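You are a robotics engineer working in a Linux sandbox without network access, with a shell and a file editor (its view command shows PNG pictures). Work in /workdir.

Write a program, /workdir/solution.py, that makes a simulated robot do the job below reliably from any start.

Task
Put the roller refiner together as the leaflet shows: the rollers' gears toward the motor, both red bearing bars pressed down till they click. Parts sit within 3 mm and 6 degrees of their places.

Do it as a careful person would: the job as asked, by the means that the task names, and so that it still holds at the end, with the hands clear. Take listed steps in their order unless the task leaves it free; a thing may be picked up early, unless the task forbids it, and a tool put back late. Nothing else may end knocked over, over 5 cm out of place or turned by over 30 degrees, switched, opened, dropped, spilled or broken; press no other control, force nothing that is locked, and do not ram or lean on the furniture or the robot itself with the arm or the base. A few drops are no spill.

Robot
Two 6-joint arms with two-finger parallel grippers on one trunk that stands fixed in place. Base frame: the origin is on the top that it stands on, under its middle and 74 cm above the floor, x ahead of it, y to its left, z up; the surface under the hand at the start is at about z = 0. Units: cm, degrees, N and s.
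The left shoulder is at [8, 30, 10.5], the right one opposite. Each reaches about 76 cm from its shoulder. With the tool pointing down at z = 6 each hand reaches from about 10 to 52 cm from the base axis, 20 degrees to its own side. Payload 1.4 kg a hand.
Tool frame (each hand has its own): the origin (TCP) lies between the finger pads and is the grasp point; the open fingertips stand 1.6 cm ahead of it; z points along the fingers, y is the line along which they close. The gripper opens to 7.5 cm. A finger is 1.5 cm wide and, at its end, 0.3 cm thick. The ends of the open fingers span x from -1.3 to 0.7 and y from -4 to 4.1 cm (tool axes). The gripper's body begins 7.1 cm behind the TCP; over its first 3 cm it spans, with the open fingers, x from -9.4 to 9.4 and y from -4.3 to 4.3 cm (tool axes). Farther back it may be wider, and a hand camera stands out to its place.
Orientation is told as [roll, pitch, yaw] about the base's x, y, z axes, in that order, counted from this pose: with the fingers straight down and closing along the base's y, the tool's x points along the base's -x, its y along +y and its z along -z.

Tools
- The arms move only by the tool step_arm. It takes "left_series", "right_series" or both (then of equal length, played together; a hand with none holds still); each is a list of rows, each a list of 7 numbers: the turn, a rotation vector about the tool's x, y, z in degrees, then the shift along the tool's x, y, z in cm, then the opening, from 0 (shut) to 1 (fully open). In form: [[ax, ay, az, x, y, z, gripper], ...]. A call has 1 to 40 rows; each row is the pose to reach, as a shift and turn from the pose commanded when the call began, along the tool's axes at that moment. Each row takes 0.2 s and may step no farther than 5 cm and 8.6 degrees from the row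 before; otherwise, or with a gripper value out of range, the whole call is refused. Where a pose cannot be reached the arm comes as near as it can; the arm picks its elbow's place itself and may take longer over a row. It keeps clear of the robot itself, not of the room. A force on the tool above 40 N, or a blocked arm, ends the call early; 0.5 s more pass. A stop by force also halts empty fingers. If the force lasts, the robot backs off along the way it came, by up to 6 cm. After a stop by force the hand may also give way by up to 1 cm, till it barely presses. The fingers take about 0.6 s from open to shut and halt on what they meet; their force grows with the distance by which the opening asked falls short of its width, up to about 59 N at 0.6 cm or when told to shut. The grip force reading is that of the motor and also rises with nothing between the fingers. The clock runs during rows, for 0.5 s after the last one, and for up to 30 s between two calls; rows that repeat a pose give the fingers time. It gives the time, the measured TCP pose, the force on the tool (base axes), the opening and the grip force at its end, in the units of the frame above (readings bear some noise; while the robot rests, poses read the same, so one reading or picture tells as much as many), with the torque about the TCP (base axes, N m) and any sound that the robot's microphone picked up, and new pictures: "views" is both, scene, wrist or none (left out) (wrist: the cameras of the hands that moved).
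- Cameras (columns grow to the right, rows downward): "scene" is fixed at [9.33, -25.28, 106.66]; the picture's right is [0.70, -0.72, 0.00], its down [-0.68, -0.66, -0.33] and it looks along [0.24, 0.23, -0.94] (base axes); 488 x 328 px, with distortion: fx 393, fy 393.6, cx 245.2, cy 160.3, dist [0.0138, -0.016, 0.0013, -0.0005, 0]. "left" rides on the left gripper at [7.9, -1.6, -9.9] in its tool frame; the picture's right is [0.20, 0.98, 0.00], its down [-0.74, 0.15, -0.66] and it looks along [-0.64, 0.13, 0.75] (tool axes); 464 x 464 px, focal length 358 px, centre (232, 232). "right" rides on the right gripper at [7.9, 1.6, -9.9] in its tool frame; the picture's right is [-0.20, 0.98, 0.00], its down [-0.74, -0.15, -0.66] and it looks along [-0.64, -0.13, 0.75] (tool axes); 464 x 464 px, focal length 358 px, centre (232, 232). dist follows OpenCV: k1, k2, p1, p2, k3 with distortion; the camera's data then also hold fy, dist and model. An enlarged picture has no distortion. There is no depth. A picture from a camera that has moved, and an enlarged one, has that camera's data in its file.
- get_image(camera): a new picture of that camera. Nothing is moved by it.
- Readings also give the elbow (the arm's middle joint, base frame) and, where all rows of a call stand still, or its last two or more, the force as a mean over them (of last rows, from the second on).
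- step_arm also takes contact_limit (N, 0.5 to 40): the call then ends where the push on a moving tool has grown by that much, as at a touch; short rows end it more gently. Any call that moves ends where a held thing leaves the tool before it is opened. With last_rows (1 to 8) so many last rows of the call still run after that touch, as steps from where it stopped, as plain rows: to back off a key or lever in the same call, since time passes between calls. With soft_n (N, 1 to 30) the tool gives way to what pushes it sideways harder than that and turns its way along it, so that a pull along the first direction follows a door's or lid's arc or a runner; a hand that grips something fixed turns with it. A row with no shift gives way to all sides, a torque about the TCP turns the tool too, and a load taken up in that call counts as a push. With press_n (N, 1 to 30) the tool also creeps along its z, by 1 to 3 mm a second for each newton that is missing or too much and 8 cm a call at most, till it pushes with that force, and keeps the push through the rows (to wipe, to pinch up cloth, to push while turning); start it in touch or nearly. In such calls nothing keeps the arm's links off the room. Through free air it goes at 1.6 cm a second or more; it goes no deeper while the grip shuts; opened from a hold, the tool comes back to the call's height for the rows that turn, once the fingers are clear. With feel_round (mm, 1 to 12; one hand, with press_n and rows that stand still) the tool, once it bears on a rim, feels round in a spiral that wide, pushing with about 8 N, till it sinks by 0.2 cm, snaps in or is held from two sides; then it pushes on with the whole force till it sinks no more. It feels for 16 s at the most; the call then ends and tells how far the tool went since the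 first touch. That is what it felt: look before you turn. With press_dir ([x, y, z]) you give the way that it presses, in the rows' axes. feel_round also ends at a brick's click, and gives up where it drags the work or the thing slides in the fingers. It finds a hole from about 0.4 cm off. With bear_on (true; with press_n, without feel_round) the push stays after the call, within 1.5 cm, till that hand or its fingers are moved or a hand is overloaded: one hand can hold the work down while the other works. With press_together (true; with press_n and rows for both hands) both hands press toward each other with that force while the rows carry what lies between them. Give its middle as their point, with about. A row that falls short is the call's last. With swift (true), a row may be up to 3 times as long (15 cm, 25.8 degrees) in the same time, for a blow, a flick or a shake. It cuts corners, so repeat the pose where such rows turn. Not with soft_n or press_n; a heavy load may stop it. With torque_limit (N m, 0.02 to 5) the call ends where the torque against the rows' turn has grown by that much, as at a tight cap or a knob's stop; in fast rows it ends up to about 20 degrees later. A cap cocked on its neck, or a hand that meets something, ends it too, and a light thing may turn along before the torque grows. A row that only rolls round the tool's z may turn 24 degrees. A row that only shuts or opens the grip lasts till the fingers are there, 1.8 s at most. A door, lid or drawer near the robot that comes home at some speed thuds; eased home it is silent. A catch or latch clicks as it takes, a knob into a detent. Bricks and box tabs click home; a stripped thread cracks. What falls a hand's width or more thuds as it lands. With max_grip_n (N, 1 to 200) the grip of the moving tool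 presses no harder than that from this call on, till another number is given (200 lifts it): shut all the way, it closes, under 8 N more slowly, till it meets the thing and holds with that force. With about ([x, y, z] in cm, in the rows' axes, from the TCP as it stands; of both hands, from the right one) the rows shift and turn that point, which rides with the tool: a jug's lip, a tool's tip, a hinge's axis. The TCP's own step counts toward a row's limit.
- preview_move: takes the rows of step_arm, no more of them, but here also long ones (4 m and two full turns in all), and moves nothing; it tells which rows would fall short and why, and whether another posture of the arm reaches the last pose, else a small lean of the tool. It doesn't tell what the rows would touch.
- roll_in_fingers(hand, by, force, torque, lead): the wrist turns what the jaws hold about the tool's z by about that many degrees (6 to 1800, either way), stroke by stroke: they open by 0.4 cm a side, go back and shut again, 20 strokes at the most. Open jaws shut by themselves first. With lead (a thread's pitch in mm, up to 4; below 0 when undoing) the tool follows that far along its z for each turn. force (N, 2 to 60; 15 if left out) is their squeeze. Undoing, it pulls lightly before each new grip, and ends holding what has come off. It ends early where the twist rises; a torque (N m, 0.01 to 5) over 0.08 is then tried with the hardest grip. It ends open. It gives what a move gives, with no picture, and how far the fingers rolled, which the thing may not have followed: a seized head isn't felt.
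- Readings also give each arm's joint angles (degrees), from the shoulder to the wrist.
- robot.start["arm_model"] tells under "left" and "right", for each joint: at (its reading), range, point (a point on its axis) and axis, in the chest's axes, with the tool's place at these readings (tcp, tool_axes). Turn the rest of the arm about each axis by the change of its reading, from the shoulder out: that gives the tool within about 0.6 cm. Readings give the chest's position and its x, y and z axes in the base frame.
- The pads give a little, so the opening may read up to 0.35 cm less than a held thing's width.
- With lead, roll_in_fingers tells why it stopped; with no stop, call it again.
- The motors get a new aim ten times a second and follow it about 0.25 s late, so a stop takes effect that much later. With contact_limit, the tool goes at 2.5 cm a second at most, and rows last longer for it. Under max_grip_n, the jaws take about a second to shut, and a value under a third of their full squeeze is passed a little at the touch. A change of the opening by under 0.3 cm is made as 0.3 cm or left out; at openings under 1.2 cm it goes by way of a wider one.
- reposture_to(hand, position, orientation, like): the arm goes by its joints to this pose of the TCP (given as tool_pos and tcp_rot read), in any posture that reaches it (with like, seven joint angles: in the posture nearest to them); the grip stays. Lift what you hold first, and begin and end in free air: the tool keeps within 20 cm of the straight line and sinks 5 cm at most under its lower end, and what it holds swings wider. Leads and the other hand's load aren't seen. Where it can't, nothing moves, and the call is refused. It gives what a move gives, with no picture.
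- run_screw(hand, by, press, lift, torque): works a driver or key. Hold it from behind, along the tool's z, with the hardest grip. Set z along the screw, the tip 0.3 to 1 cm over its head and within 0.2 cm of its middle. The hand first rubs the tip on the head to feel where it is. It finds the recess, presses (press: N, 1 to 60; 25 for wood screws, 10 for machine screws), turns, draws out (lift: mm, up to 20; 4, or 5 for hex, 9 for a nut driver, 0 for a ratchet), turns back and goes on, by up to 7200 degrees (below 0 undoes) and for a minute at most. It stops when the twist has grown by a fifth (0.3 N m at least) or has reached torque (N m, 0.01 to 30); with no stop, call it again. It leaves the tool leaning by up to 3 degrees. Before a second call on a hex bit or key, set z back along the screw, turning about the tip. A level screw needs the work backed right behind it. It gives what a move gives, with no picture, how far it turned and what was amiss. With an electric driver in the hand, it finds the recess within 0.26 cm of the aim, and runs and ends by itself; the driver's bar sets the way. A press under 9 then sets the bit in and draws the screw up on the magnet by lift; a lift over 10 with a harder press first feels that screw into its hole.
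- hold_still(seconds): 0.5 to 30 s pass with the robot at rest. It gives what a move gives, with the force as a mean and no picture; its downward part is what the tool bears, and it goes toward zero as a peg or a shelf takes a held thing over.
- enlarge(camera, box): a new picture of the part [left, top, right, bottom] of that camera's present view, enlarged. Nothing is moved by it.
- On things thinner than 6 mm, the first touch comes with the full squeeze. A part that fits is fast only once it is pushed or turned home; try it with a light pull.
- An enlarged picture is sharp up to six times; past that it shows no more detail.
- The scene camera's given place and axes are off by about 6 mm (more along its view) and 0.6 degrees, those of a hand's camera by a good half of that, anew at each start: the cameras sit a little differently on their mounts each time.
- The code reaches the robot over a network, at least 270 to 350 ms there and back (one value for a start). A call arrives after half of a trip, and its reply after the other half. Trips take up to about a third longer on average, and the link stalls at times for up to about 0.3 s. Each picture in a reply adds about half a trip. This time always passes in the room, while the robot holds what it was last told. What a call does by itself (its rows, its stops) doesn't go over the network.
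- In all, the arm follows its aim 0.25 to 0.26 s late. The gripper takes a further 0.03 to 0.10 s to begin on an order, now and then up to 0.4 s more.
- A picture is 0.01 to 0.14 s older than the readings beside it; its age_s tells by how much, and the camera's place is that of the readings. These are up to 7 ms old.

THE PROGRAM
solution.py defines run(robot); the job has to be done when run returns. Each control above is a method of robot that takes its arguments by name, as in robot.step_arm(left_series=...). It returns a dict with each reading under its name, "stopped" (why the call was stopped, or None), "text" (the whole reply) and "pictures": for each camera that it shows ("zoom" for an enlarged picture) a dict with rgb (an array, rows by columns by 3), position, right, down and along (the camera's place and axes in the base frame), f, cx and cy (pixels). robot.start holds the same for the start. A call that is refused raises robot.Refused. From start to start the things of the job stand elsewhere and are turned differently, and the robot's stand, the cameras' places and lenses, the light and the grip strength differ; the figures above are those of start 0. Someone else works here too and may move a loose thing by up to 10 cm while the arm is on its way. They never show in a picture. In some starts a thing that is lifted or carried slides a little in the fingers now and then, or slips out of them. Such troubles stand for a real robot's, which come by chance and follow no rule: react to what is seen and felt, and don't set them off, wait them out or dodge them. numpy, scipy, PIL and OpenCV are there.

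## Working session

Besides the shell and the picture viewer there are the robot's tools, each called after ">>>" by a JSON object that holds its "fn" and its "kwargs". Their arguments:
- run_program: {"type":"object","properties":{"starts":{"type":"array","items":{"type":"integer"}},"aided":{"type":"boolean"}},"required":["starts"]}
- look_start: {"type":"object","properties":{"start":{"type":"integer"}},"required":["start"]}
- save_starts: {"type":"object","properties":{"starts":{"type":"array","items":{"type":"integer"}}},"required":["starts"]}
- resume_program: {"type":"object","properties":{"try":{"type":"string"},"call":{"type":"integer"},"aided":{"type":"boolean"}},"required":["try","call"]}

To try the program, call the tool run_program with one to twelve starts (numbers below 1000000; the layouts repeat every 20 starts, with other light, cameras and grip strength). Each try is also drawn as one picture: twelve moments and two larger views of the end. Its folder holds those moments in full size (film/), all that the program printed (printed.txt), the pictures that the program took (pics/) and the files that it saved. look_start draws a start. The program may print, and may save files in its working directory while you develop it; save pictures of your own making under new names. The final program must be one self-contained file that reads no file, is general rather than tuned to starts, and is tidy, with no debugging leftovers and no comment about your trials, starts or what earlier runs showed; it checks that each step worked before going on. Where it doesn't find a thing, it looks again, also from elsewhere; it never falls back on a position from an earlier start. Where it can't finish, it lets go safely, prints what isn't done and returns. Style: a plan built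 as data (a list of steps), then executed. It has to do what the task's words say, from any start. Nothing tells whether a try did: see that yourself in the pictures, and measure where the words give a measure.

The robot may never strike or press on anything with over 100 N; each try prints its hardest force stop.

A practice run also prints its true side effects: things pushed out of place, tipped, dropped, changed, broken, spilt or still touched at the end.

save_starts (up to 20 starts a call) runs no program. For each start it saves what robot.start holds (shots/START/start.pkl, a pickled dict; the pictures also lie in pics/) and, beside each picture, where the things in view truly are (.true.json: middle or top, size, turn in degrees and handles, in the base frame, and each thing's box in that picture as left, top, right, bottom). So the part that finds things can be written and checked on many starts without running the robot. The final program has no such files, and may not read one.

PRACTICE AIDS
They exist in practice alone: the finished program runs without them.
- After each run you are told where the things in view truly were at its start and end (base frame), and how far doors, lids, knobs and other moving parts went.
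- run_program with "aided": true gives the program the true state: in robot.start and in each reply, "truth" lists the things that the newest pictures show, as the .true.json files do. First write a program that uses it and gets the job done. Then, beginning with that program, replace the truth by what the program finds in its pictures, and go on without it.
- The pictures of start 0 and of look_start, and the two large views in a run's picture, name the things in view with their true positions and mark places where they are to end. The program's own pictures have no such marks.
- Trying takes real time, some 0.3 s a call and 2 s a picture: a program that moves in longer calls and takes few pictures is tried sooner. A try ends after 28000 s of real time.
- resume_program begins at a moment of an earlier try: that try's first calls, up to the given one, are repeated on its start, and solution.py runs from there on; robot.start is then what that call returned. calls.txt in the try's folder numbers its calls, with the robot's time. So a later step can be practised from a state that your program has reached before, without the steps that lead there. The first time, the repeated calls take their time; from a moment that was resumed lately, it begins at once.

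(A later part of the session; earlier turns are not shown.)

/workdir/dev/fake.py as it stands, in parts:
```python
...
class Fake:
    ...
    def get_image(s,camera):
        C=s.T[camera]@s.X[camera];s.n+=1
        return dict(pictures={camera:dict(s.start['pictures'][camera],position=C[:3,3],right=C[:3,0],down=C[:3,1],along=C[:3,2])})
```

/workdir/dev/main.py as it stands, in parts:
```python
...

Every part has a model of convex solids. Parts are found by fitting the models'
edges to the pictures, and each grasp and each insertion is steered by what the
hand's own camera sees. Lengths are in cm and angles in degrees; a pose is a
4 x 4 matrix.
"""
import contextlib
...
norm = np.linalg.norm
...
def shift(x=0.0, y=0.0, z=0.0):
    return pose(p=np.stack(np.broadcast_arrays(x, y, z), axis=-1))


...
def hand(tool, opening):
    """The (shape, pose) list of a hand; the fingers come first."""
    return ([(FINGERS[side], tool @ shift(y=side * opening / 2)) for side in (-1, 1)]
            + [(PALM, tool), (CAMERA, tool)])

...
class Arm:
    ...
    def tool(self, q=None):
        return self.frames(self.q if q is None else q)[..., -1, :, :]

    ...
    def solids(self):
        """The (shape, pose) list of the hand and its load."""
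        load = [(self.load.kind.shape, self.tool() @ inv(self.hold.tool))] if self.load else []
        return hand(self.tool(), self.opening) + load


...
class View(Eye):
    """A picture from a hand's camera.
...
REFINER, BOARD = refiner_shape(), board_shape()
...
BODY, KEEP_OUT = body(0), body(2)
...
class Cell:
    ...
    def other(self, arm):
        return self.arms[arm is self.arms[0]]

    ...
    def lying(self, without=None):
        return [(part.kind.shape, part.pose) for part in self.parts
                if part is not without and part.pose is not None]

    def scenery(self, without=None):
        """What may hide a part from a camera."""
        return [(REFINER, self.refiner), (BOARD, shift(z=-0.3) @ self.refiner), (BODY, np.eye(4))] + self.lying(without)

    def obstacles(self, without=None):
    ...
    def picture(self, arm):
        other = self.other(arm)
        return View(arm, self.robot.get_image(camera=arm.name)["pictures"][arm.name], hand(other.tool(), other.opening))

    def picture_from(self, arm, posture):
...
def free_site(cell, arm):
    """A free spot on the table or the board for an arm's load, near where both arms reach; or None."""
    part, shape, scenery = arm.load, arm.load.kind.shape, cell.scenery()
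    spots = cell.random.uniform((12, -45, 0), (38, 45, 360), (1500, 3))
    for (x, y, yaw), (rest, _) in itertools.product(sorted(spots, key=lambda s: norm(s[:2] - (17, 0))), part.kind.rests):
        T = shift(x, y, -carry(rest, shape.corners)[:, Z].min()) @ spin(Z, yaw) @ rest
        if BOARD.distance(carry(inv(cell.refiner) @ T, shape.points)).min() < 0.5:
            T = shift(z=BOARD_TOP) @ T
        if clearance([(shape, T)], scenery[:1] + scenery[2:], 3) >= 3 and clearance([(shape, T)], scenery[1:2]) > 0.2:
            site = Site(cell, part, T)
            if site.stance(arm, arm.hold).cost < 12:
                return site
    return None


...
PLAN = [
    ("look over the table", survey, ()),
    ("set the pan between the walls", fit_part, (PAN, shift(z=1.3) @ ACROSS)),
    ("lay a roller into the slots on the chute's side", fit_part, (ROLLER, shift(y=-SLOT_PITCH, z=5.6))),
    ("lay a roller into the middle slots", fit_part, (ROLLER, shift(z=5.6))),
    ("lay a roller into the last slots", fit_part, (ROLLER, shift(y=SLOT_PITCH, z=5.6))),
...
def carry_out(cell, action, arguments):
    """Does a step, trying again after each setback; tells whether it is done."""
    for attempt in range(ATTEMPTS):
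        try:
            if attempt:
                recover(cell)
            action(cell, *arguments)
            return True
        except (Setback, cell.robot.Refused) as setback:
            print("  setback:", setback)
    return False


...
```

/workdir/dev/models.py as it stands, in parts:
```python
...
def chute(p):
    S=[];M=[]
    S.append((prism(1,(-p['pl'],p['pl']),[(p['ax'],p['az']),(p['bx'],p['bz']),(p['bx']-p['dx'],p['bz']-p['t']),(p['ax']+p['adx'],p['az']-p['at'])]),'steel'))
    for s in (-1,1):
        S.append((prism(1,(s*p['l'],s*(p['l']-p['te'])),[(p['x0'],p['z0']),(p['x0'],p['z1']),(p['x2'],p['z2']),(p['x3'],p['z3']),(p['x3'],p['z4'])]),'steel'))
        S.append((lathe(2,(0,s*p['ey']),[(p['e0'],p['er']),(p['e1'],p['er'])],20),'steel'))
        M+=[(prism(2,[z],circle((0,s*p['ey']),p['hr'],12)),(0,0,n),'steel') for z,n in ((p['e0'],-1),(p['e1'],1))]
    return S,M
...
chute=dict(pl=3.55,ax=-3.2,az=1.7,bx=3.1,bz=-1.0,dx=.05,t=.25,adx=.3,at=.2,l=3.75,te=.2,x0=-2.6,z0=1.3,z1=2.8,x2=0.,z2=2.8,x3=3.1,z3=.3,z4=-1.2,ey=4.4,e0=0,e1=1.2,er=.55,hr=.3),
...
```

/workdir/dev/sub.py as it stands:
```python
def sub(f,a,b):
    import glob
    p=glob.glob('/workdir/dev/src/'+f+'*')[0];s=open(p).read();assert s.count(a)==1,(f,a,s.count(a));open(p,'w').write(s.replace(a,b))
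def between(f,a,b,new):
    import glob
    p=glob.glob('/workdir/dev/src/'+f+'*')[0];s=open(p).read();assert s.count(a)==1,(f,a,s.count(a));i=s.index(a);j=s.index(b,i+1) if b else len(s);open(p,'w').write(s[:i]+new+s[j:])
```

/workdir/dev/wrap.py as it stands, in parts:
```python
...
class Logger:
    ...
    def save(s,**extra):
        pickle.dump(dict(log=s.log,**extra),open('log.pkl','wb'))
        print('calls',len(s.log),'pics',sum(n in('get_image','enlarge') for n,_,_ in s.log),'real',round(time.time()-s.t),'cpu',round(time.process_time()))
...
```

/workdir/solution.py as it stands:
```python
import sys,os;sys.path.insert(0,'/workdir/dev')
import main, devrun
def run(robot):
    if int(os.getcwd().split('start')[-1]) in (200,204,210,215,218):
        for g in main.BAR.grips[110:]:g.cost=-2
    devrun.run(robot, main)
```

```bash
cd /workdir && ./py -c "import main" && awk 'length>118 {print FILENAME": "FNR": "length}' dev/src/*.py; python3 -m pyflakes dev/main.py 2>&1 | head; python3 - <<'E'
import re,ast,collections
s=open('/workdir/dev/main.py').read()
t=ast.parse(s)
defs=set()
for n in ast.walk(t):
    if isinstance(n,(ast.FunctionDef,ast.ClassDef)): defs.add(n.name)
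    elif isinstance(n,ast.Name) and isinstance(n.ctx,ast.Store): defs.add(n.id)
    elif isinstance(n,ast.Attribute) and isinstance(n.ctx,ast.Store): defs.add(n.attr)
    elif isinstance(n,(ast.Import,ast.ImportFrom)):
        for a in n.names: defs.add(a.asname or a.name)
    elif isinstance(n,ast.arg): defs.add(n.arg)
used=collections.Counter()
for n in ast.walk(t):
    if isinstance(n,ast.Name) and isinstance(n.ctx,ast.Load): used[n.id]+=1
    elif isinstance(n,ast.Attribute) and isinstance(n.ctx,ast.Load): used[n.attr]+=1
print([d for d in defs if not used[d]])
# per-function unused locals
for f in ast.walk(t):
    if isinstance(f,ast.FunctionDef):
        st={n.id for n in ast.walk(f) if isinstance(n,ast.Name) and isinstance(n.ctx,ast.Store)}|{a.arg for a in f.args.args}
        ld={n.id for n in ast.walk(f) if isinstance(n,ast.Name) and isinstance(n.ctx,ast.Load)}
        u=st-ld-{'_','self'}
        if u: print(f.name,u)
E
cat dev/devrun.py | head -120; ls runs | tail -12
```

```text
dev/src/60_cell.py: 65: 120
dev/src/60_cell.py: 175: 120
dev/src/70_planner.py: 94: 121
python3.13: No module named pyflakes
['__getitem__', '_']
"""dev instrumentation: runs main with a trace (trace.txt) and records of the fits (log.pkl)"""
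import sys,time,traceback,functools,builtins,pickle
import numpy as np, wrap
np.set_printoptions(precision=2,suppress=True,linewidth=220)
def shapes(m):
    d={k:v for k,v in vars(m).items() if isinstance(v,m.Shape)};d.update({k:v.shape for k,v in vars(m).items() if isinstance(v,m.Kind)});d={'POLE':m.BODY,'MOUNTS':m.BODY,**d};d['F-1']=m.FINGERS[-1];d['F1']=m.FINGERS[1];return d
def run(robot,m,body=None):
    r=wrap.Logger(robot);tr=open('trace.txt','w');recs=[];N={id(v):k for k,v in shapes(m).items()};state={'depth':0}
    def say(*a):builtins.print(f'[{len(r.log)-1}]',*a,file=tr,flush=True)
    def both(*a):builtins.print(*a);say('##',*a)
    m.print=both
    pic=m.Cell.picture
    def picture(c,arm):
        v=pic(c,arm);v.index=len(r.log)-1;state['cell']=c;return v
    m.Cell.picture=picture
    track=m.track;last=[]
    def track2(views,shape,T,freedom,others=(),reach=8,**k):
        f=track(views,shape,T,freedom,others,reach,**k);last.append((f,views,shape,T,others));return f
    m.track=track2
    def rec(tag,f,views,shape,T,others):
        recs.append(dict(tag=tag,views=[(v.index,v.arm.name,v.camera,v.arm.mount,v.opening,[(N[id(s)],P) for s,P in v.blinds],None) for v in views],shape=N[id(shape)],guess=T,pose=f.pose,score=f.score,worth=f.worth,others=[(N[id(s)],P) for s,P in others]))
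        cam=views[0].camera if views else np.eye(4);d=m.carry(f.pose,[shape.middle])[0]-m.carry(T,[shape.middle])[0]
        say(f'   fit#{len(recs)-1} {tag} {N[id(shape)]} score {f.score:.2f}/{f.weakest:.2f} worth {f.worth:.1f} moved',d,m.turn_of(f.pose@m.inv(T)).round(1))
    def fitted(name):
        g=getattr(m,name)
        def h(*a,**k):
            top=state['depth']==0;state['depth']+=1
            if top:last.clear()
            out=None
            try:out=g(*a,**k);return out
            finally:
                state['depth']-=1
                if top and last:
                    same=[x for x in last if x[0] is out] or [max(last,key=lambda x:x[0].worth)];b=same[0];rec(name,b[0],b[1],b[2],last[0][3],b[4])
        setattr(m,name,h)
    for n in('sight_refiner','sight_part','refit','gauge','recognise','sight'):fitted(n)
    def mover(name):
        g=getattr(m.Arm,name)
        def h(a,T,*x,**k):
            d0=m.apart(a.tool(),T)[0];top=not state.get('in');state['in']=True;n0=len(r.log)
            try:g(a,T,*x,**k)
            finally:
                if top:state['in']=False;say(f'  {a.name[0]} {name}{len(r.log)-n0} {d0:.2f} to',T[:3,3],'err',a.tool()[:3,3]-T[:3,3],f'{m.apart(a.tool(),T)[1]:.2f}deg F',a.force.round(),*(['sag',a.sag] if name=='settle' else []))
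        setattr(m.Arm,name,h)
    mover('approach');mover('settle')
    NAMES={'roller':'refiner roller','bar':'bearing bar','hopper':'feed hopper','pan':'drip pan','chute':'take-off chute'}
    def truth_of(kind,p):
        c=state['cell'];L=r.log[-1][2].get('truth',[])
        R=state['R']=[t for t in L if t['name']=='roller refiner'] or state.get('R');P=[t for t in L if t['name']==NAMES[kind.name]]
        if not R or not P:return ''
        Tr=m.shift(*R[0]['centre'][:2])@m.spin(2,R[0]['yaw']+90)@m.shift(-3.1,.6,.9);f=lambda t:m.carry(m.inv(Tr),[t['centre']])[0]
        t=min(P,key=lambda t:m.norm(f(t)-p));return f"true {f(t)} yaw {t['yaw']-R[0]['yaw']:.0f} tilt {t['tilt']}"
    g0=m.gauge
    def gauge(c,part,views,T,*x):
        f=g0(c,part,views,T,*x);P=m.inv(c.refiner)@f.pose;p=m.carry(P,[part.kind.shape.middle])[0]
        say('      at',p,f'yaw {np.degrees(np.arctan2(P[1,0],P[0,0])):.1f} up',np.degrees(P[2,:2]).round(1),truth_of(part.kind,p));return f
    m.gauge=gauge
    g1=m.refit;KIND={id(v.shape):v for v in vars(m).values() if isinstance(v,m.Kind)}
    def refit(views,shape,*a):
        top=state['depth']==0;f=g1(views,shape,*a)
        if top:
            P=m.inv(state['cell'].refiner)@f.pose;p=m.carry(P,[shape.middle])[0];h=m.carry(m.inv(views[0].tool)@f.pose,[shape.middle])[0]
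            say('      at',p,f'yaw {np.degrees(np.arctan2(P[1,0],P[0,0])):.1f} up',np.degrees(P[2,:2]).round(1),truth_of(KIND[id(shape)],p),'inhand',h)
        return f
    m.refit=refit
    def traced(obj,name,fmt):
        g=getattr(obj,name)
        def h(*a,**k):
            t=time.process_time();out=g(*a,**k);say(name,fmt(out,*a),f'{time.process_time()-t:.1f}s');return out
        setattr(obj,name,h)
    traced(m.Cell,'travel',lambda o,c,a,q:f'{a.name} to {a.tool(q)[:3,3]} qerr {a.q-q}')
    traced(m.Cell,'watch',lambda o,c,a,*x:f'{len(o)} camera {(c.other(a).tool()@c.other(a).mount)[:3,3]-c.refiner[:3,3]} own {(a.tool()@a.mount)[:3,3]-c.refiner[:3,3]}')
    traced(m.Arm,'set_jaws',lambda o,a,w:f'{a.name} {w:.2f} -> {a.opening:.2f}')
    traced(m,'plan_pick',lambda o,*a:f'{o.cost:.1f} {o.arm.name} g{(o.part.kind.grips+o.part.kind.more_grips).index(o.grip)} open {o.site.stance(o.arm,o.grip).opening:.1f} part {o.part.pose[:3,3]}' if o.arm else 'none')
    traced(m.Arm,'push',lambda o,a,f:f'{a.name} {f} clicks {a.clicks} at {a.tool()[:3,3]} lean {np.degrees(np.arccos(-a.tool()[2,2])):.0f}')
    traced(m,'sits',lambda o,c,p,*a:f'{p.kind.name} {o}')
    traced(m,'spot',lambda o,c,p,*a:f'{p.kind.name} {o is not None and o[:3,3]}')
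    traced(m,'set_down',lambda o,*a:'')
    traced(m,'hand_over',lambda o,c,g,me:f'{g.name} cost {me.cost:.1f}')
    try:(body or m.run)(r)
    except Exception:both(traceback.format_exc())
    finally:
        c=state.get('cell')
        r.save(recs=recs,cell=c and dict(refiner=c.refiner,leaflet=(N[id(c.leaflet[0])],c.leaflet[1]),arms=[(a.offset,a.base_error,a.mount) for a in c.arms]))
027_start198
027_start199
028_start200
028_start203
028_start204
028_start205
028_start207
028_start210
028_start212
028_start215
028_start216
028_start218
```

```bash
cd /workdir && PYTHONPATH=dev python3 - <<'E'
from sub import *
sub('60','''        return [(REFINER, self.refiner), (BOARD, shift(z=-0.3) @ self.refiner), (BODY, np.eye(4))] + self.lying(without)
''','''        fixed = [(REFINER, self.refiner), (BOARD, shift(z=-0.3) @ self.refiner), (BODY, np.eye(4))]
        return fixed + self.lying(without)
''')
sub('60','''        other = self.other(arm)
        return View(arm, self.robot.get_image(camera=arm.name)["pictures"][arm.name], hand(other.tool(), other.opening))
''','''        other, reply = self.other(arm), self.robot.get_image(camera=arm.name)
        return View(arm, reply["pictures"][arm.name], hand(other.tool(), other.opening))
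''')
sub('70','''    spots = cell.random.uniform((12, -45, 0), (38, 45, 360), (1500, 3))
    for (x, y, yaw), (rest, _) in itertools.product(sorted(spots, key=lambda s: norm(s[:2] - (17, 0))), part.kind.rests):
''','''    spots = sorted(cell.random.uniform((12, -45, 0), (38, 45, 360), (1500, 3)), key=lambda s: norm(s[:2] - (17, 0)))
    for (x, y, yaw), (rest, _) in itertools.product(spots, part.kind.rests):
''')
sub('90','''        except (Setback, cell.robot.Refused) as setback:''','''        except (Setback, cell.robot.Refused, np.linalg.LinAlgError) as setback:''')
sub('10','''Every part has a model of convex solids. Parts are found by fitting the models'
edges to the pictures, and each grasp and each insertion is steered by what the
hand's own camera sees. Lengths are in cm and angles in degrees; a pose is a
4 x 4 matrix.
''','''The job is the list PLAN at the end of this file, in the leaflet's order: pan,
rollers, bearing bars, hopper, chute. Every part has a model of convex solids.
Parts are found by fitting the models' edges to the pictures; a grasp is steered
by the hand's own camera, an insertion by the cameras of both hands. Lengths are
in cm and angles in degrees; a pose is a 4 x 4 matrix.
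''')
E
./py -c "import main" && cp dev/main.py solution.py && wc solution.py && awk 'length>118' solution.py; grep -n "open(\|pickle\|truth\|import os\|sys" solution.py
```

```text
 2104 12508 99547 solution.py
```

>>> {"fn": "run_program", "kwargs": {"starts": [300,301,302,303,304,305,306,307,308,309]}}

```text
start 300: the program ran to its end; ended at 1214 s after 525 calls; force stops 0; side effects: none; picture: runs/029_start300/film.png
truly, at the start (base frame, cm): drip pan middle [30.3, 23.0, 1.7], turned -90.0 degrees; refiner roller middle [42.6, 16.0, 4.0], turned -90.0 degrees; refiner roller middle [42.6, 23.0, 4.0], turned -90.0 degrees; refiner roller middle [42.6, 30.0, 4.0], turned -90.0 degrees; feed hopper middle [45.2, -21.7, 3.0], turned -66.0 degrees; take-off chute middle [49.5, -39.2, 1.7], turned 82.0 degrees; bearing bar middle [36.3, -25.3, 1.5], turned -99.0 degrees; bearing bar middle [15.2, -9.2, 0.6], turned -123.0 degrees; roller refiner middle [38.1, -2.1, 6.2], turned -90.0 degrees; roller kit board middle [37.5, -2.5, 2.2], turned -90.0 degrees; refiner leaflet middle [65.5, 1.2, 13.3], turned -93.0 degrees
truly, at the end (base frame, cm): drip pan middle [34.9, -1.6, 3.1], turned -90.0 degrees; refiner roller middle [35.3, -1.6, 6.5], turned -90.0 degrees; refiner roller middle [35.1, -5.7, 6.5], turned -90.0 degrees; refiner roller middle [35.1, 2.6, 6.5], turned -90.0 degrees; feed hopper middle [35.0, 0.5, 10.8], turned -90.0 degrees; take-off chute middle [35.0, -10.9, 6.2], turned -90.0 degrees; bearing bar middle [30.6, -1.5, 8.6], turned 90.0 degrees; bearing bar middle [39.4, -1.5, 8.6], turned 90.0 degrees
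Step: look over the table
Step: set the pan between the walls
Step: lay a roller into the slots on the chute's side
Step: lay a roller into the middle slots
Step: lay a roller into the last slots
Step: set a bar on the motor's wall
Step: press that bar till it clicks
Step: set a bar on the front wall
Step: press that bar till it clicks
Step: set the hopper on the tall pins
Step: set the chute on the low pins
Step: take the hands away
The refiner is put together.

start 301: the program ran to its end; ended at 1150 s after 483 calls; force stops 0; side effects: none; picture: runs/029_start301/film.png
truly, at the start (base frame, cm): drip pan middle [21.1, 12.7, 1.4], turned -92.0 degrees; refiner roller middle [42.6, 6.0, 4.0], turned -90.0 degrees; refiner roller middle [42.6, 13.0, 4.0], turned -90.0 degrees; refiner roller middle [42.6, 20.0, 4.0], turned -90.0 degrees; feed hopper middle [54.4, -29.5, 2.2], turned 0.0 degrees; take-off chute middle [45.3, -50.6, 1.6], turned -37.0 degrees; bearing bar middle [32.5, -36.5, 2.4], turned -90.0 degrees; bearing bar middle [21.5, -43.1, 1.2], turned -126.0 degrees; roller refiner middle [38.1, -12.1, 6.2], turned -90.0 degrees; roller kit board middle [37.5, -12.5, 2.2], turned -90.0 degrees
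truly, at the end (base frame, cm): drip pan middle [35.1, -11.6, 3.1], turned -90.0 degrees; refiner roller middle [35.2, -15.6, 6.5], turned -90.0 degrees; refiner roller middle [35.2, -7.5, 6.5], turned -90.0 degrees; refiner roller middle [35.1, -11.5, 6.5], turned -90.0 degrees; feed hopper middle [35.1, -9.5, 10.8], turned 90.0 degrees; take-off chute middle [35.1, -20.9, 6.2], turned -90.0 degrees; bearing bar middle [39.4, -11.5, 8.6], turned 90.0 degrees; bearing bar middle [30.6, -11.5, 8.6], turned 90.0 degrees; roller refiner middle [38.1, -12.1, 6.2], turned -90.0 degrees; roller kit board middle [37.5, -12.5, 2.2], turned -90.0 degrees
Step: look over the table
Step: set the pan between the walls
Step: lay a roller into the slots on the chute's side
Step: lay a roller into the middle slots
Step: lay a roller into the last slots
Step: set a bar on the motor's wall
Step: press that bar till it clicks
Step: set a bar on the front wall
Step: press that bar till it clicks
Step: set the hopper on the tall pins
Step: set the chute on the low pins
Step: take the hands away
The refiner is put together.

start 302: the program ran to its end; ended at 1329 s after 577 calls; force stops 0; side effects: none; picture: runs/029_start302/film.png
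truly, at the start (base frame, cm): drip pan middle [19.3, 10.0, 1.7], turned -136.0 degrees; refiner roller middle [37.6, 6.0, 4.0], turned -90.0 degrees; refiner roller middle [37.6, 13.0, 4.0], turned -90.0 degrees; refiner roller middle [37.6, 20.0, 4.0], turned -90.0 degrees; feed hopper middle [36.1, -33.5, 3.0], turned 16.0 degrees; take-off chute middle [46.1, -48.7, 1.6], turned -31.0 degrees; bearing bar middle [31.6, -50.2, 1.6], turned 27.0 degrees; bearing bar middle [18.5, -39.8, 1.5], turned -78.0 degrees; roller refiner middle [33.1, -12.1, 6.2], turned -90.0 degrees; refiner leaflet middle [60.3, -7.8, 13.3], turned -89.0 degrees; roller kit board middle [32.5, -12.5, 2.2], turned -90.0 degrees
truly, at the end (base frame, cm): drip pan middle [30.0, -11.5, 3.1], turned 90.0 degrees; refiner roller middle [30.2, -15.6, 6.5], turned -90.0 degrees; refiner roller middle [30.1, -11.5, 6.5], turned -90.0 degrees; refiner roller middle [30.1, -7.5, 6.5], turned -90.0 degrees; feed hopper middle [30.0, -9.4, 10.8], turned 90.0 degrees; take-off chute middle [30.0, -20.9, 6.2], turned -90.0 degrees; bearing bar middle [34.4, -11.5, 8.6], turned 90.0 degrees; bearing bar middle [25.6, -11.5, 8.6], turned 90.0 degrees; roller refiner middle [33.1, -12.1, 6.2], turned -90.0 degrees; roller kit board middle [32.5, -12.5, 2.2], turned -90.0 degrees
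Step: look over the table
Step: set the pan between the walls
  setback: the fingers didn't close on the pan as they should
Step: lay a roller into the slots on the chute's side
Step: lay a roller into the middle slots
Step: lay a roller into the last slots
Step: set a bar on the motor's wall
Step: press that bar till it clicks
Step: set a bar on the front wall
  setback: the bar needs a new grip
Step: press that bar till it clicks
Step: set the hopper on the tall pins
Step: set the chute on the low pins
Step: take the hands away
The refiner is put together.

start 303: the program ran to its end; ended at 1178 s after 497 calls; force stops 0; side effects: none; picture: runs/029_start303/film.png
truly, at the start (base frame, cm): drip pan middle [20.2, 18.4, 1.5], turned -25.0 degrees; refiner roller middle [42.6, 16.0, 4.0], turned -90.0 degrees; refiner roller middle [42.6, 23.0, 4.0], turned -90.0 degrees; refiner roller middle [42.6, 30.0, 4.0], turned -90.0 degrees; feed hopper middle [42.3, -23.6, 3.0], turned -26.0 degrees; take-off chute middle [46.2, -37.6, 2.6], turned -75.0 degrees; bearing bar middle [34.7, -34.2, 1.5], turned -117.0 degrees; bearing bar middle [15.2, -10.9, 0.6], turned -97.0 degrees; roller refiner middle [38.1, -2.1, 6.2], turned -90.0 degrees; roller kit board middle [37.5, -2.5, 2.2], turned -90.0 degrees; refiner leaflet middle [66.7, -9.5, 13.3], turned -97.0 degrees
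truly, at the end (base frame, cm): drip pan middle [35.1, -1.5, 3.1], turned 91.0 degrees; refiner roller middle [35.2, 2.5, 6.5], turned -90.0 degrees; refiner roller middle [35.2, -5.6, 6.5], turned -90.0 degrees; refiner roller middle [35.2, -1.6, 6.5], turned -90.0 degrees; feed hopper middle [35.0, 0.6, 10.8], turned -90.0 degrees; take-off chute middle [35.0, -10.9, 6.2], turned -90.0 degrees; bearing bar middle [39.4, -1.5, 8.6], turned 90.0 degrees; bearing bar middle [30.6, -1.5, 8.6], turned 90.0 degrees
Step: look over the table
Step: set the pan between the walls
Step: lay a roller into the slots on the chute's side
Step: lay a roller into the middle slots
Step: lay a roller into the last slots
Step: set a bar on the motor's wall
Step: press that bar till it clicks
Step: set a bar on the front wall
Step: press that bar till it clicks
Step: set the hopper on the tall pins
Step: set the chute on the low pins
Step: take the hands away
The refiner is put together.

start 304: the program ran to its end; ended at 1271 s after 554 calls; force stops 0; side effects: none; picture: runs/029_start304/film.png
truly, at the start (base frame, cm): drip pan middle [21.5, 21.8, 1.4], turned 98.0 degrees; refiner roller middle [42.6, 16.0, 4.0], turned -90.0 degrees; refiner roller middle [42.6, 23.0, 4.0], turned -90.0 degrees; refiner roller middle [42.6, 30.0, 4.0], turned -90.0 degrees; feed hopper middle [47.0, -21.4, 3.0], turned 16.0 degrees; take-off chute middle [41.2, -36.6, 2.7], turned -56.0 degrees; bearing bar middle [32.5, -26.5, 2.4], turned -90.0 degrees; bearing bar middle [22.6, -26.0, 1.2], turned 101.0 degrees; roller refiner middle [38.1, -2.1, 6.2], turned -90.0 degrees; roller kit board middle [37.5, -2.5, 2.2], turned -90.0 degrees; refiner leaflet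 middle [68.0, -8.2, 13.3], turned -88.0 degrees
truly, at the end (base frame, cm): drip pan middle [34.8, -1.5, 3.1], turned 90.0 degrees; refiner roller middle [35.2, 2.6, 6.5], turned -90.0 degrees; refiner roller middle [35.1, -5.6, 6.5], turned -90.0 degrees; refiner roller middle [35.2, -1.5, 6.5], turned -90.0 degrees; feed hopper middle [35.1, 0.6, 10.8], turned 90.0 degrees; take-off chute middle [35.0, -10.9, 6.2], turned -90.0 degrees; bearing bar middle [39.4, -1.5, 8.6], turned 90.0 degrees; bearing bar middle [30.6, -1.5, 8.6], turned 90.0 degrees
Step: look over the table
Step: set the pan between the walls
Step: lay a roller into the slots on the chute's side
Step: lay a roller into the middle slots
Step: lay a roller into the last slots
Step: set a bar on the motor's wall
Step: press that bar till it clicks
Step: set a bar on the front wall
Step: press that bar till it clicks
Step: set the hopper on the tall pins
Step: set the chute on the low pins
  setback: the chute isn't where it was
Step: take the hands away
The refiner is put together.

start 305: the program ran to its end; ended at 1196 s after 504 calls; force stops 0; side effects: none; picture: runs/029_start305/film.png
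truly, at the start (base frame, cm): drip pan middle [24.5, 26.7, 1.7], turned -118.0 degrees; refiner roller middle [42.6, 21.0, 4.0], turned -90.0 degrees; refiner roller middle [42.6, 28.0, 4.0], turned -90.0 degrees; refiner roller middle [42.6, 35.0, 4.0], turned -90.0 degrees; feed hopper middle [43.5, -16.5, 3.0], turned -90.0 degrees; take-off chute middle [52.2, -34.0, 1.5], turned -137.0 degrees; bearing bar middle [48.9, -22.6, 1.5], turned 5.0 degrees; bearing bar middle [12.5, -12.4, 0.6], turned 136.0 degrees; roller refiner middle [38.1, 2.9, 6.2], turned -90.0 degrees; roller kit board middle [37.5, 2.5, 2.2], turned -90.0 degrees; refiner leaflet middle [66.3, 8.7, 13.3], turned -88.0 degrees
truly, at the end (base frame, cm): drip pan middle [34.8, 3.4, 3.1], turned -90.0 degrees; refiner roller middle [35.3, 7.6, 6.5], turned -90.0 degrees; refiner roller middle [35.2, 3.4, 6.5], turned -90.0 degrees; refiner roller middle [35.2, -0.7, 6.5], turned -90.0 degrees; feed hopper middle [35.0, 5.6, 10.8], turned -90.0 degrees; take-off chute middle [35.0, -5.9, 6.2], turned -90.0 degrees; bearing bar middle [30.6, 3.5, 8.6], turned 90.0 degrees; bearing bar middle [39.4, 3.5, 8.6], turned 90.0 degrees
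Step: look over the table
Step: set the pan between the walls
Step: lay a roller into the slots on the chute's side
Step: lay a roller into the middle slots
Step: lay a roller into the last slots
Step: set a bar on the motor's wall
Step: press that bar till it clicks
Step: set a bar on the front wall
Step: press that bar till it clicks
Step: set the hopper on the tall pins
Step: set the chute on the low pins
Step: take the hands away
The refiner is put together.

start 306: the program ran to its end; ended at 1171 s after 485 calls; force stops 0; side effects: none; picture: runs/029_start306/film.png
truly, at the start (base frame, cm): drip pan middle [20.5, 17.7, 1.7], turned 158.0 degrees; refiner roller middle [37.6, 16.0, 4.0], turned -90.0 degrees; refiner roller middle [37.6, 23.0, 4.0], turned -90.0 degrees; refiner roller middle [37.6, 30.0, 4.0], turned -90.0 degrees; feed hopper middle [45.8, -21.8, 3.0], turned -29.0 degrees; take-off chute middle [37.3, -41.5, 1.5], turned 38.0 degrees; bearing bar middle [30.2, -32.2, 1.5], turned -90.0 degrees; bearing bar middle [18.3, -13.9, 1.5], turned 92.0 degrees; roller refiner middle [33.1, -2.1, 6.2], turned -90.0 degrees; roller kit board middle [32.5, -2.5, 2.2], turned -90.0 degrees; refiner leaflet middle [64.4, -5.9, 13.3], turned -89.0 degrees
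truly, at the end (base frame, cm): drip pan middle [29.9, -1.6, 3.1], turned -90.0 degrees; refiner roller middle [30.1, 2.5, 6.5], turned -90.0 degrees; refiner roller middle [30.2, -5.6, 6.5], turned -90.0 degrees; refiner roller middle [30.2, -1.5, 6.5], turned -90.0 degrees; feed hopper middle [30.0, 0.6, 10.8], turned -90.0 degrees; take-off chute middle [30.0, -10.9, 6.2], turned -90.0 degrees; bearing bar middle [25.6, -1.5, 8.6], turned 90.0 degrees; bearing bar middle [34.4, -1.5, 8.6], turned 90.0 degrees
Step: look over the table
Step: set the pan between the walls
Step: lay a roller into the slots on the chute's side
Step: lay a roller into the middle slots
Step: lay a roller into the last slots
Step: set a bar on the motor's wall
  setback: the right arm finds no free way
Step: press that bar till it clicks
Step: set a bar on the front wall
Step: press that bar till it clicks
Step: set the hopper on the tall pins
Step: set the chute on the low pins
Step: take the hands away
The refiner is put together.

start 307: the program ran to its end; ended at 1042 s after 455 calls; force stops 0; side effects: none; picture: runs/029_start307/film.png
truly, at the start (base frame, cm): drip pan middle [19.5, 17.5, 1.4], turned -30.0 degrees; refiner roller middle [42.6, 16.0, 4.0], turned -90.0 degrees; refiner roller middle [42.6, 23.0, 4.0], turned -90.0 degrees; refiner roller middle [42.6, 30.0, 4.0], turned -90.0 degrees; feed hopper middle [39.8, -20.9, 3.0], turned -14.0 degrees; take-off chute middle [49.3, -40.9, 1.6], turned -25.0 degrees; bearing bar middle [32.5, -26.5, 2.4], turned -90.0 degrees; bearing bar middle [29.4, -37.1, 1.5], turned -17.0 degrees; roller refiner middle [38.1, -2.1, 6.2], turned -90.0 degrees; roller kit board middle [37.5,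 -2.5, 2.2], turned -90.0 degrees; refiner leaflet middle [65.3, -0.9, 13.3], turned -89.0 degrees
truly, at the end (base frame, cm): drip pan middle [35.0, -1.5, 3.1], turned 90.0 degrees; refiner roller middle [35.1, -5.7, 6.5], turned -90.0 degrees; refiner roller middle [35.2, -1.6, 6.5], turned -90.0 degrees; refiner roller middle [35.3, 2.5, 6.5], turned -90.0 degrees; feed hopper middle [35.0, 0.6, 10.8], turned -90.0 degrees; take-off chute middle [35.0, -10.9, 6.2], turned -90.0 degrees; bearing bar middle [39.4, -1.5, 8.6], turned -90.0 degrees; bearing bar middle [30.6, -1.5, 8.6], turned 90.0 degrees
Step: look over the table
Step: set the pan between the walls
Step: lay a roller into the slots on the chute's side
Step: lay a roller into the middle slots
Step: lay a roller into the last slots
Step: set a bar on the motor's wall
Step: press that bar till it clicks
Step: set a bar on the front wall
Step: press that bar till it clicks
Step: set the hopper on the tall pins
Step: set the chute on the low pins
Step: take the hands away
The refiner is put together.

start 308: the program ran to its end; ended at 1278 s after 541 calls; force stops 0; side effects: none; picture: runs/029_start308/film.png
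truly, at the start (base frame, cm): drip pan middle [24.7, 26.8, 1.7], turned -85.0 degrees; refiner roller middle [42.6, 21.0, 4.0], turned -90.0 degrees; refiner roller middle [42.6, 28.0, 4.0], turned -90.0 degrees; refiner roller middle [42.6, 35.0, 4.0], turned -90.0 degrees; feed hopper middle [41.6, -18.1, 3.0], turned 95.0 degrees; take-off chute middle [52.7, -26.5, 1.4], turned -175.0 degrees; bearing bar middle [43.9, -36.0, 1.3], turned 11.0 degrees; bearing bar middle [16.9, -5.4, 0.6], turned 58.0 degrees; roller refiner middle [38.1, 2.9, 6.2], turned -90.0 degrees; roller kit board middle [37.5, 2.5, 2.2], turned -90.0 degrees; refiner leaflet middle [67.0, 9.2, 13.3], turned -86.0 degrees
truly, at the end (base frame, cm): drip pan middle [35.1, 3.5, 3.1], turned -90.0 degrees; refiner roller middle [35.3, 3.5, 6.5], turned -90.0 degrees; refiner roller middle [35.0, -0.6, 6.5], turned -90.0 degrees; refiner roller middle [35.3, 7.6, 6.5], turned -90.0 degrees; feed hopper middle [35.0, 5.5, 10.8], turned 90.0 degrees; take-off chute middle [35.0, -5.9, 6.2], turned -90.0 degrees; bearing bar middle [30.6, 3.5, 8.6], turned 90.0 degrees; bearing bar middle [39.4, 3.5, 8.6], turned 90.0 degrees
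Step: look over the table
Step: set the pan between the walls
Step: lay a roller into the slots on the chute's side
Step: lay a roller into the middle slots
Step: lay a roller into the last slots
Step: set a bar on the motor's wall
Step: press that bar till it clicks
Step: set a bar on the front wall
Step: press that bar till it clicks
Step: set the hopper on the tall pins
Step: set the chute on the low pins
Step: take the hands away
The refiner is put together.

start 309: the program ran to its end; ended at 1093 s after 466 calls; force stops 0; side effects: none; picture: runs/029_start309/film.png
truly, at the start (base frame, cm): drip pan middle [27.5, 19.7, 1.7], turned -99.0 degrees; refiner roller middle [42.6, 16.0, 4.0], turned -90.0 degrees; refiner roller middle [42.6, 23.0, 4.0], turned -90.0 degrees; refiner roller middle [42.6, 30.0, 4.0], turned -90.0 degrees; feed hopper middle [40.6, -19.4, 3.0], turned 57.0 degrees; take-off chute middle [50.5, -39.0, 1.7], turned 93.0 degrees; bearing bar middle [32.5, -26.5, 2.4], turned -90.0 degrees; bearing bar middle [20.9, -10.5, 1.2], turned -153.0 degrees; roller refiner middle [38.1, -2.1, 6.2], turned -90.0 degrees; roller kit board middle [37.5, -2.5, 2.2], turned -90.0 degrees; refiner leaflet middle [65.6, -7.7, 13.3], turned -85.0 degrees
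truly, at the end (base frame, cm): drip pan middle [35.0, -1.4, 3.1], turned -90.0 degrees; refiner roller middle [35.2, -5.6, 6.5], turned -90.0 degrees; refiner roller middle [35.2, -1.6, 6.5], turned -90.0 degrees; refiner roller middle [35.1, 2.7, 6.5], turned -90.0 degrees; feed hopper middle [35.0, 0.5, 10.8], turned 90.0 degrees; take-off chute middle [35.0, -10.9, 6.2], turned -90.0 degrees; bearing bar middle [39.4, -1.5, 8.6], turned -90.0 degrees; bearing bar middle [30.6, -1.5, 8.6], turned -90.0 degrees
Step: look over the table
Step: set the pan between the walls
Step: lay a roller into the slots on the chute's side
Step: lay a roller into the middle slots
Step: lay a roller into the last slots
Step: set a bar on the motor's wall
Step: press that bar till it clicks
Step: set a bar on the front wall
Step: press that bar till it clicks
Step: set the hopper on the tall pins
Step: set the chute on the low pins
Step: take the hands away
The refiner is put together.
```

View /workdir/runs/029_start305/film.png

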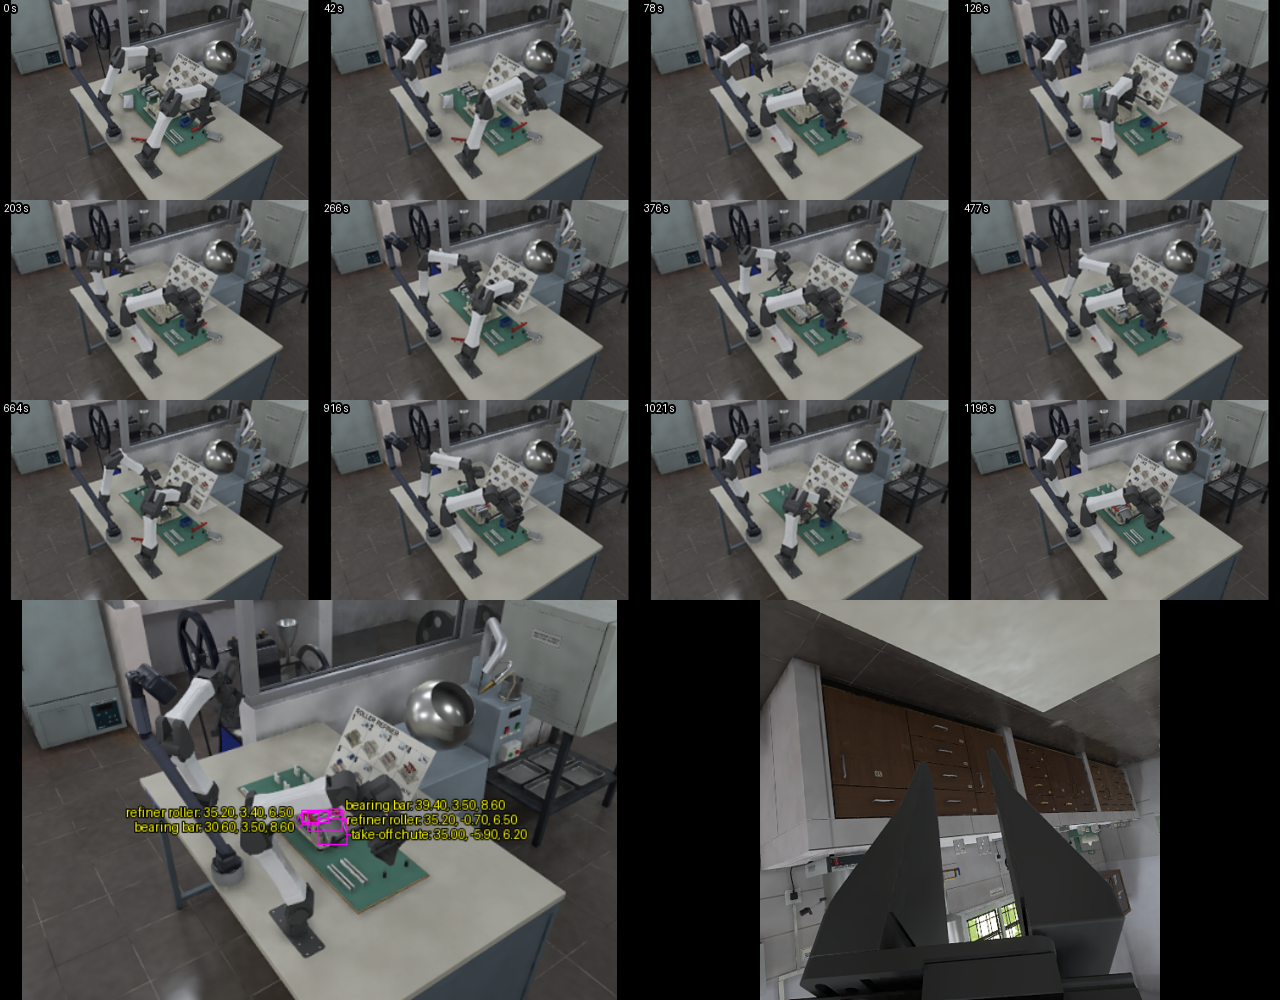

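```bash
cd /workdir; cp -r dev/src dev/src_final1; cp solution.py dev/solution_final1.py; ls runs/029_start305 runs/029_start305/film; head -5 runs/029_start305/calls.txt; grep -il "heard\|snap\|click" runs/029_start305/* 2>/dev/null; for s in 300 301 302 303 304 305 306 307 308 309; do echo $s $(grep -ic "snap\|click" runs/029_start$s/calls.txt) $(grep -ic "thud" runs/029_start$s/calls.txt); done
```

```text
runs/029_start305:
calls.txt
film
film.png
pics
printed.txt
solution.py

runs/029_start305/film:
00_0s.png
01_42s.png
02_78s.png
03_126s.png
04_203s.png
05_266s.png
06_376s.png
07_477s.png
08_664s.png
09_916s.png
10_1021s.png
11_1196s.png
1 1.0 s reposture_to
2 4.2 s step_arm
3 5.3 s reposture_to
4 8.4 s step_arm
5 12.9 s step_arm
runs/029_start305/printed.txt
runs/029_start305/solution.py
300 0 0
301 0 0
302 0 0
303 0 0
304 0 0
305 0 0
306 0 0
307 0 0
308 0 0
309 0 0
```

```bash
cd /workdir && cat > tmp/last.py <<'E'
import sys,glob,os
from PIL import Image,ImageDraw
run=sys.argv[1];ds=sorted(glob.glob(f'runs/{run}_start*'))
W=Image.new('RGB',(5*400,2*330))
for k,d in enumerate(ds[:10]):
    ps=sorted(glob.glob(d+'/pics/*.png'),key=lambda p:(int(os.path.basename(p).split('_')[0]),p))
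    im=Image.open(ps[-1]).convert('RGB').crop((32,0,432,330));ImageDraw.Draw(im).text((4,4),d[-3:]+' '+os.path.basename(ps[-1]),fill=(255,255,0))
    W.paste(im,(k%5*400,k//5*330))
W.save('tmp/last.png')
E
python3 tmp/last.py 029
```

```text
(no output)
```

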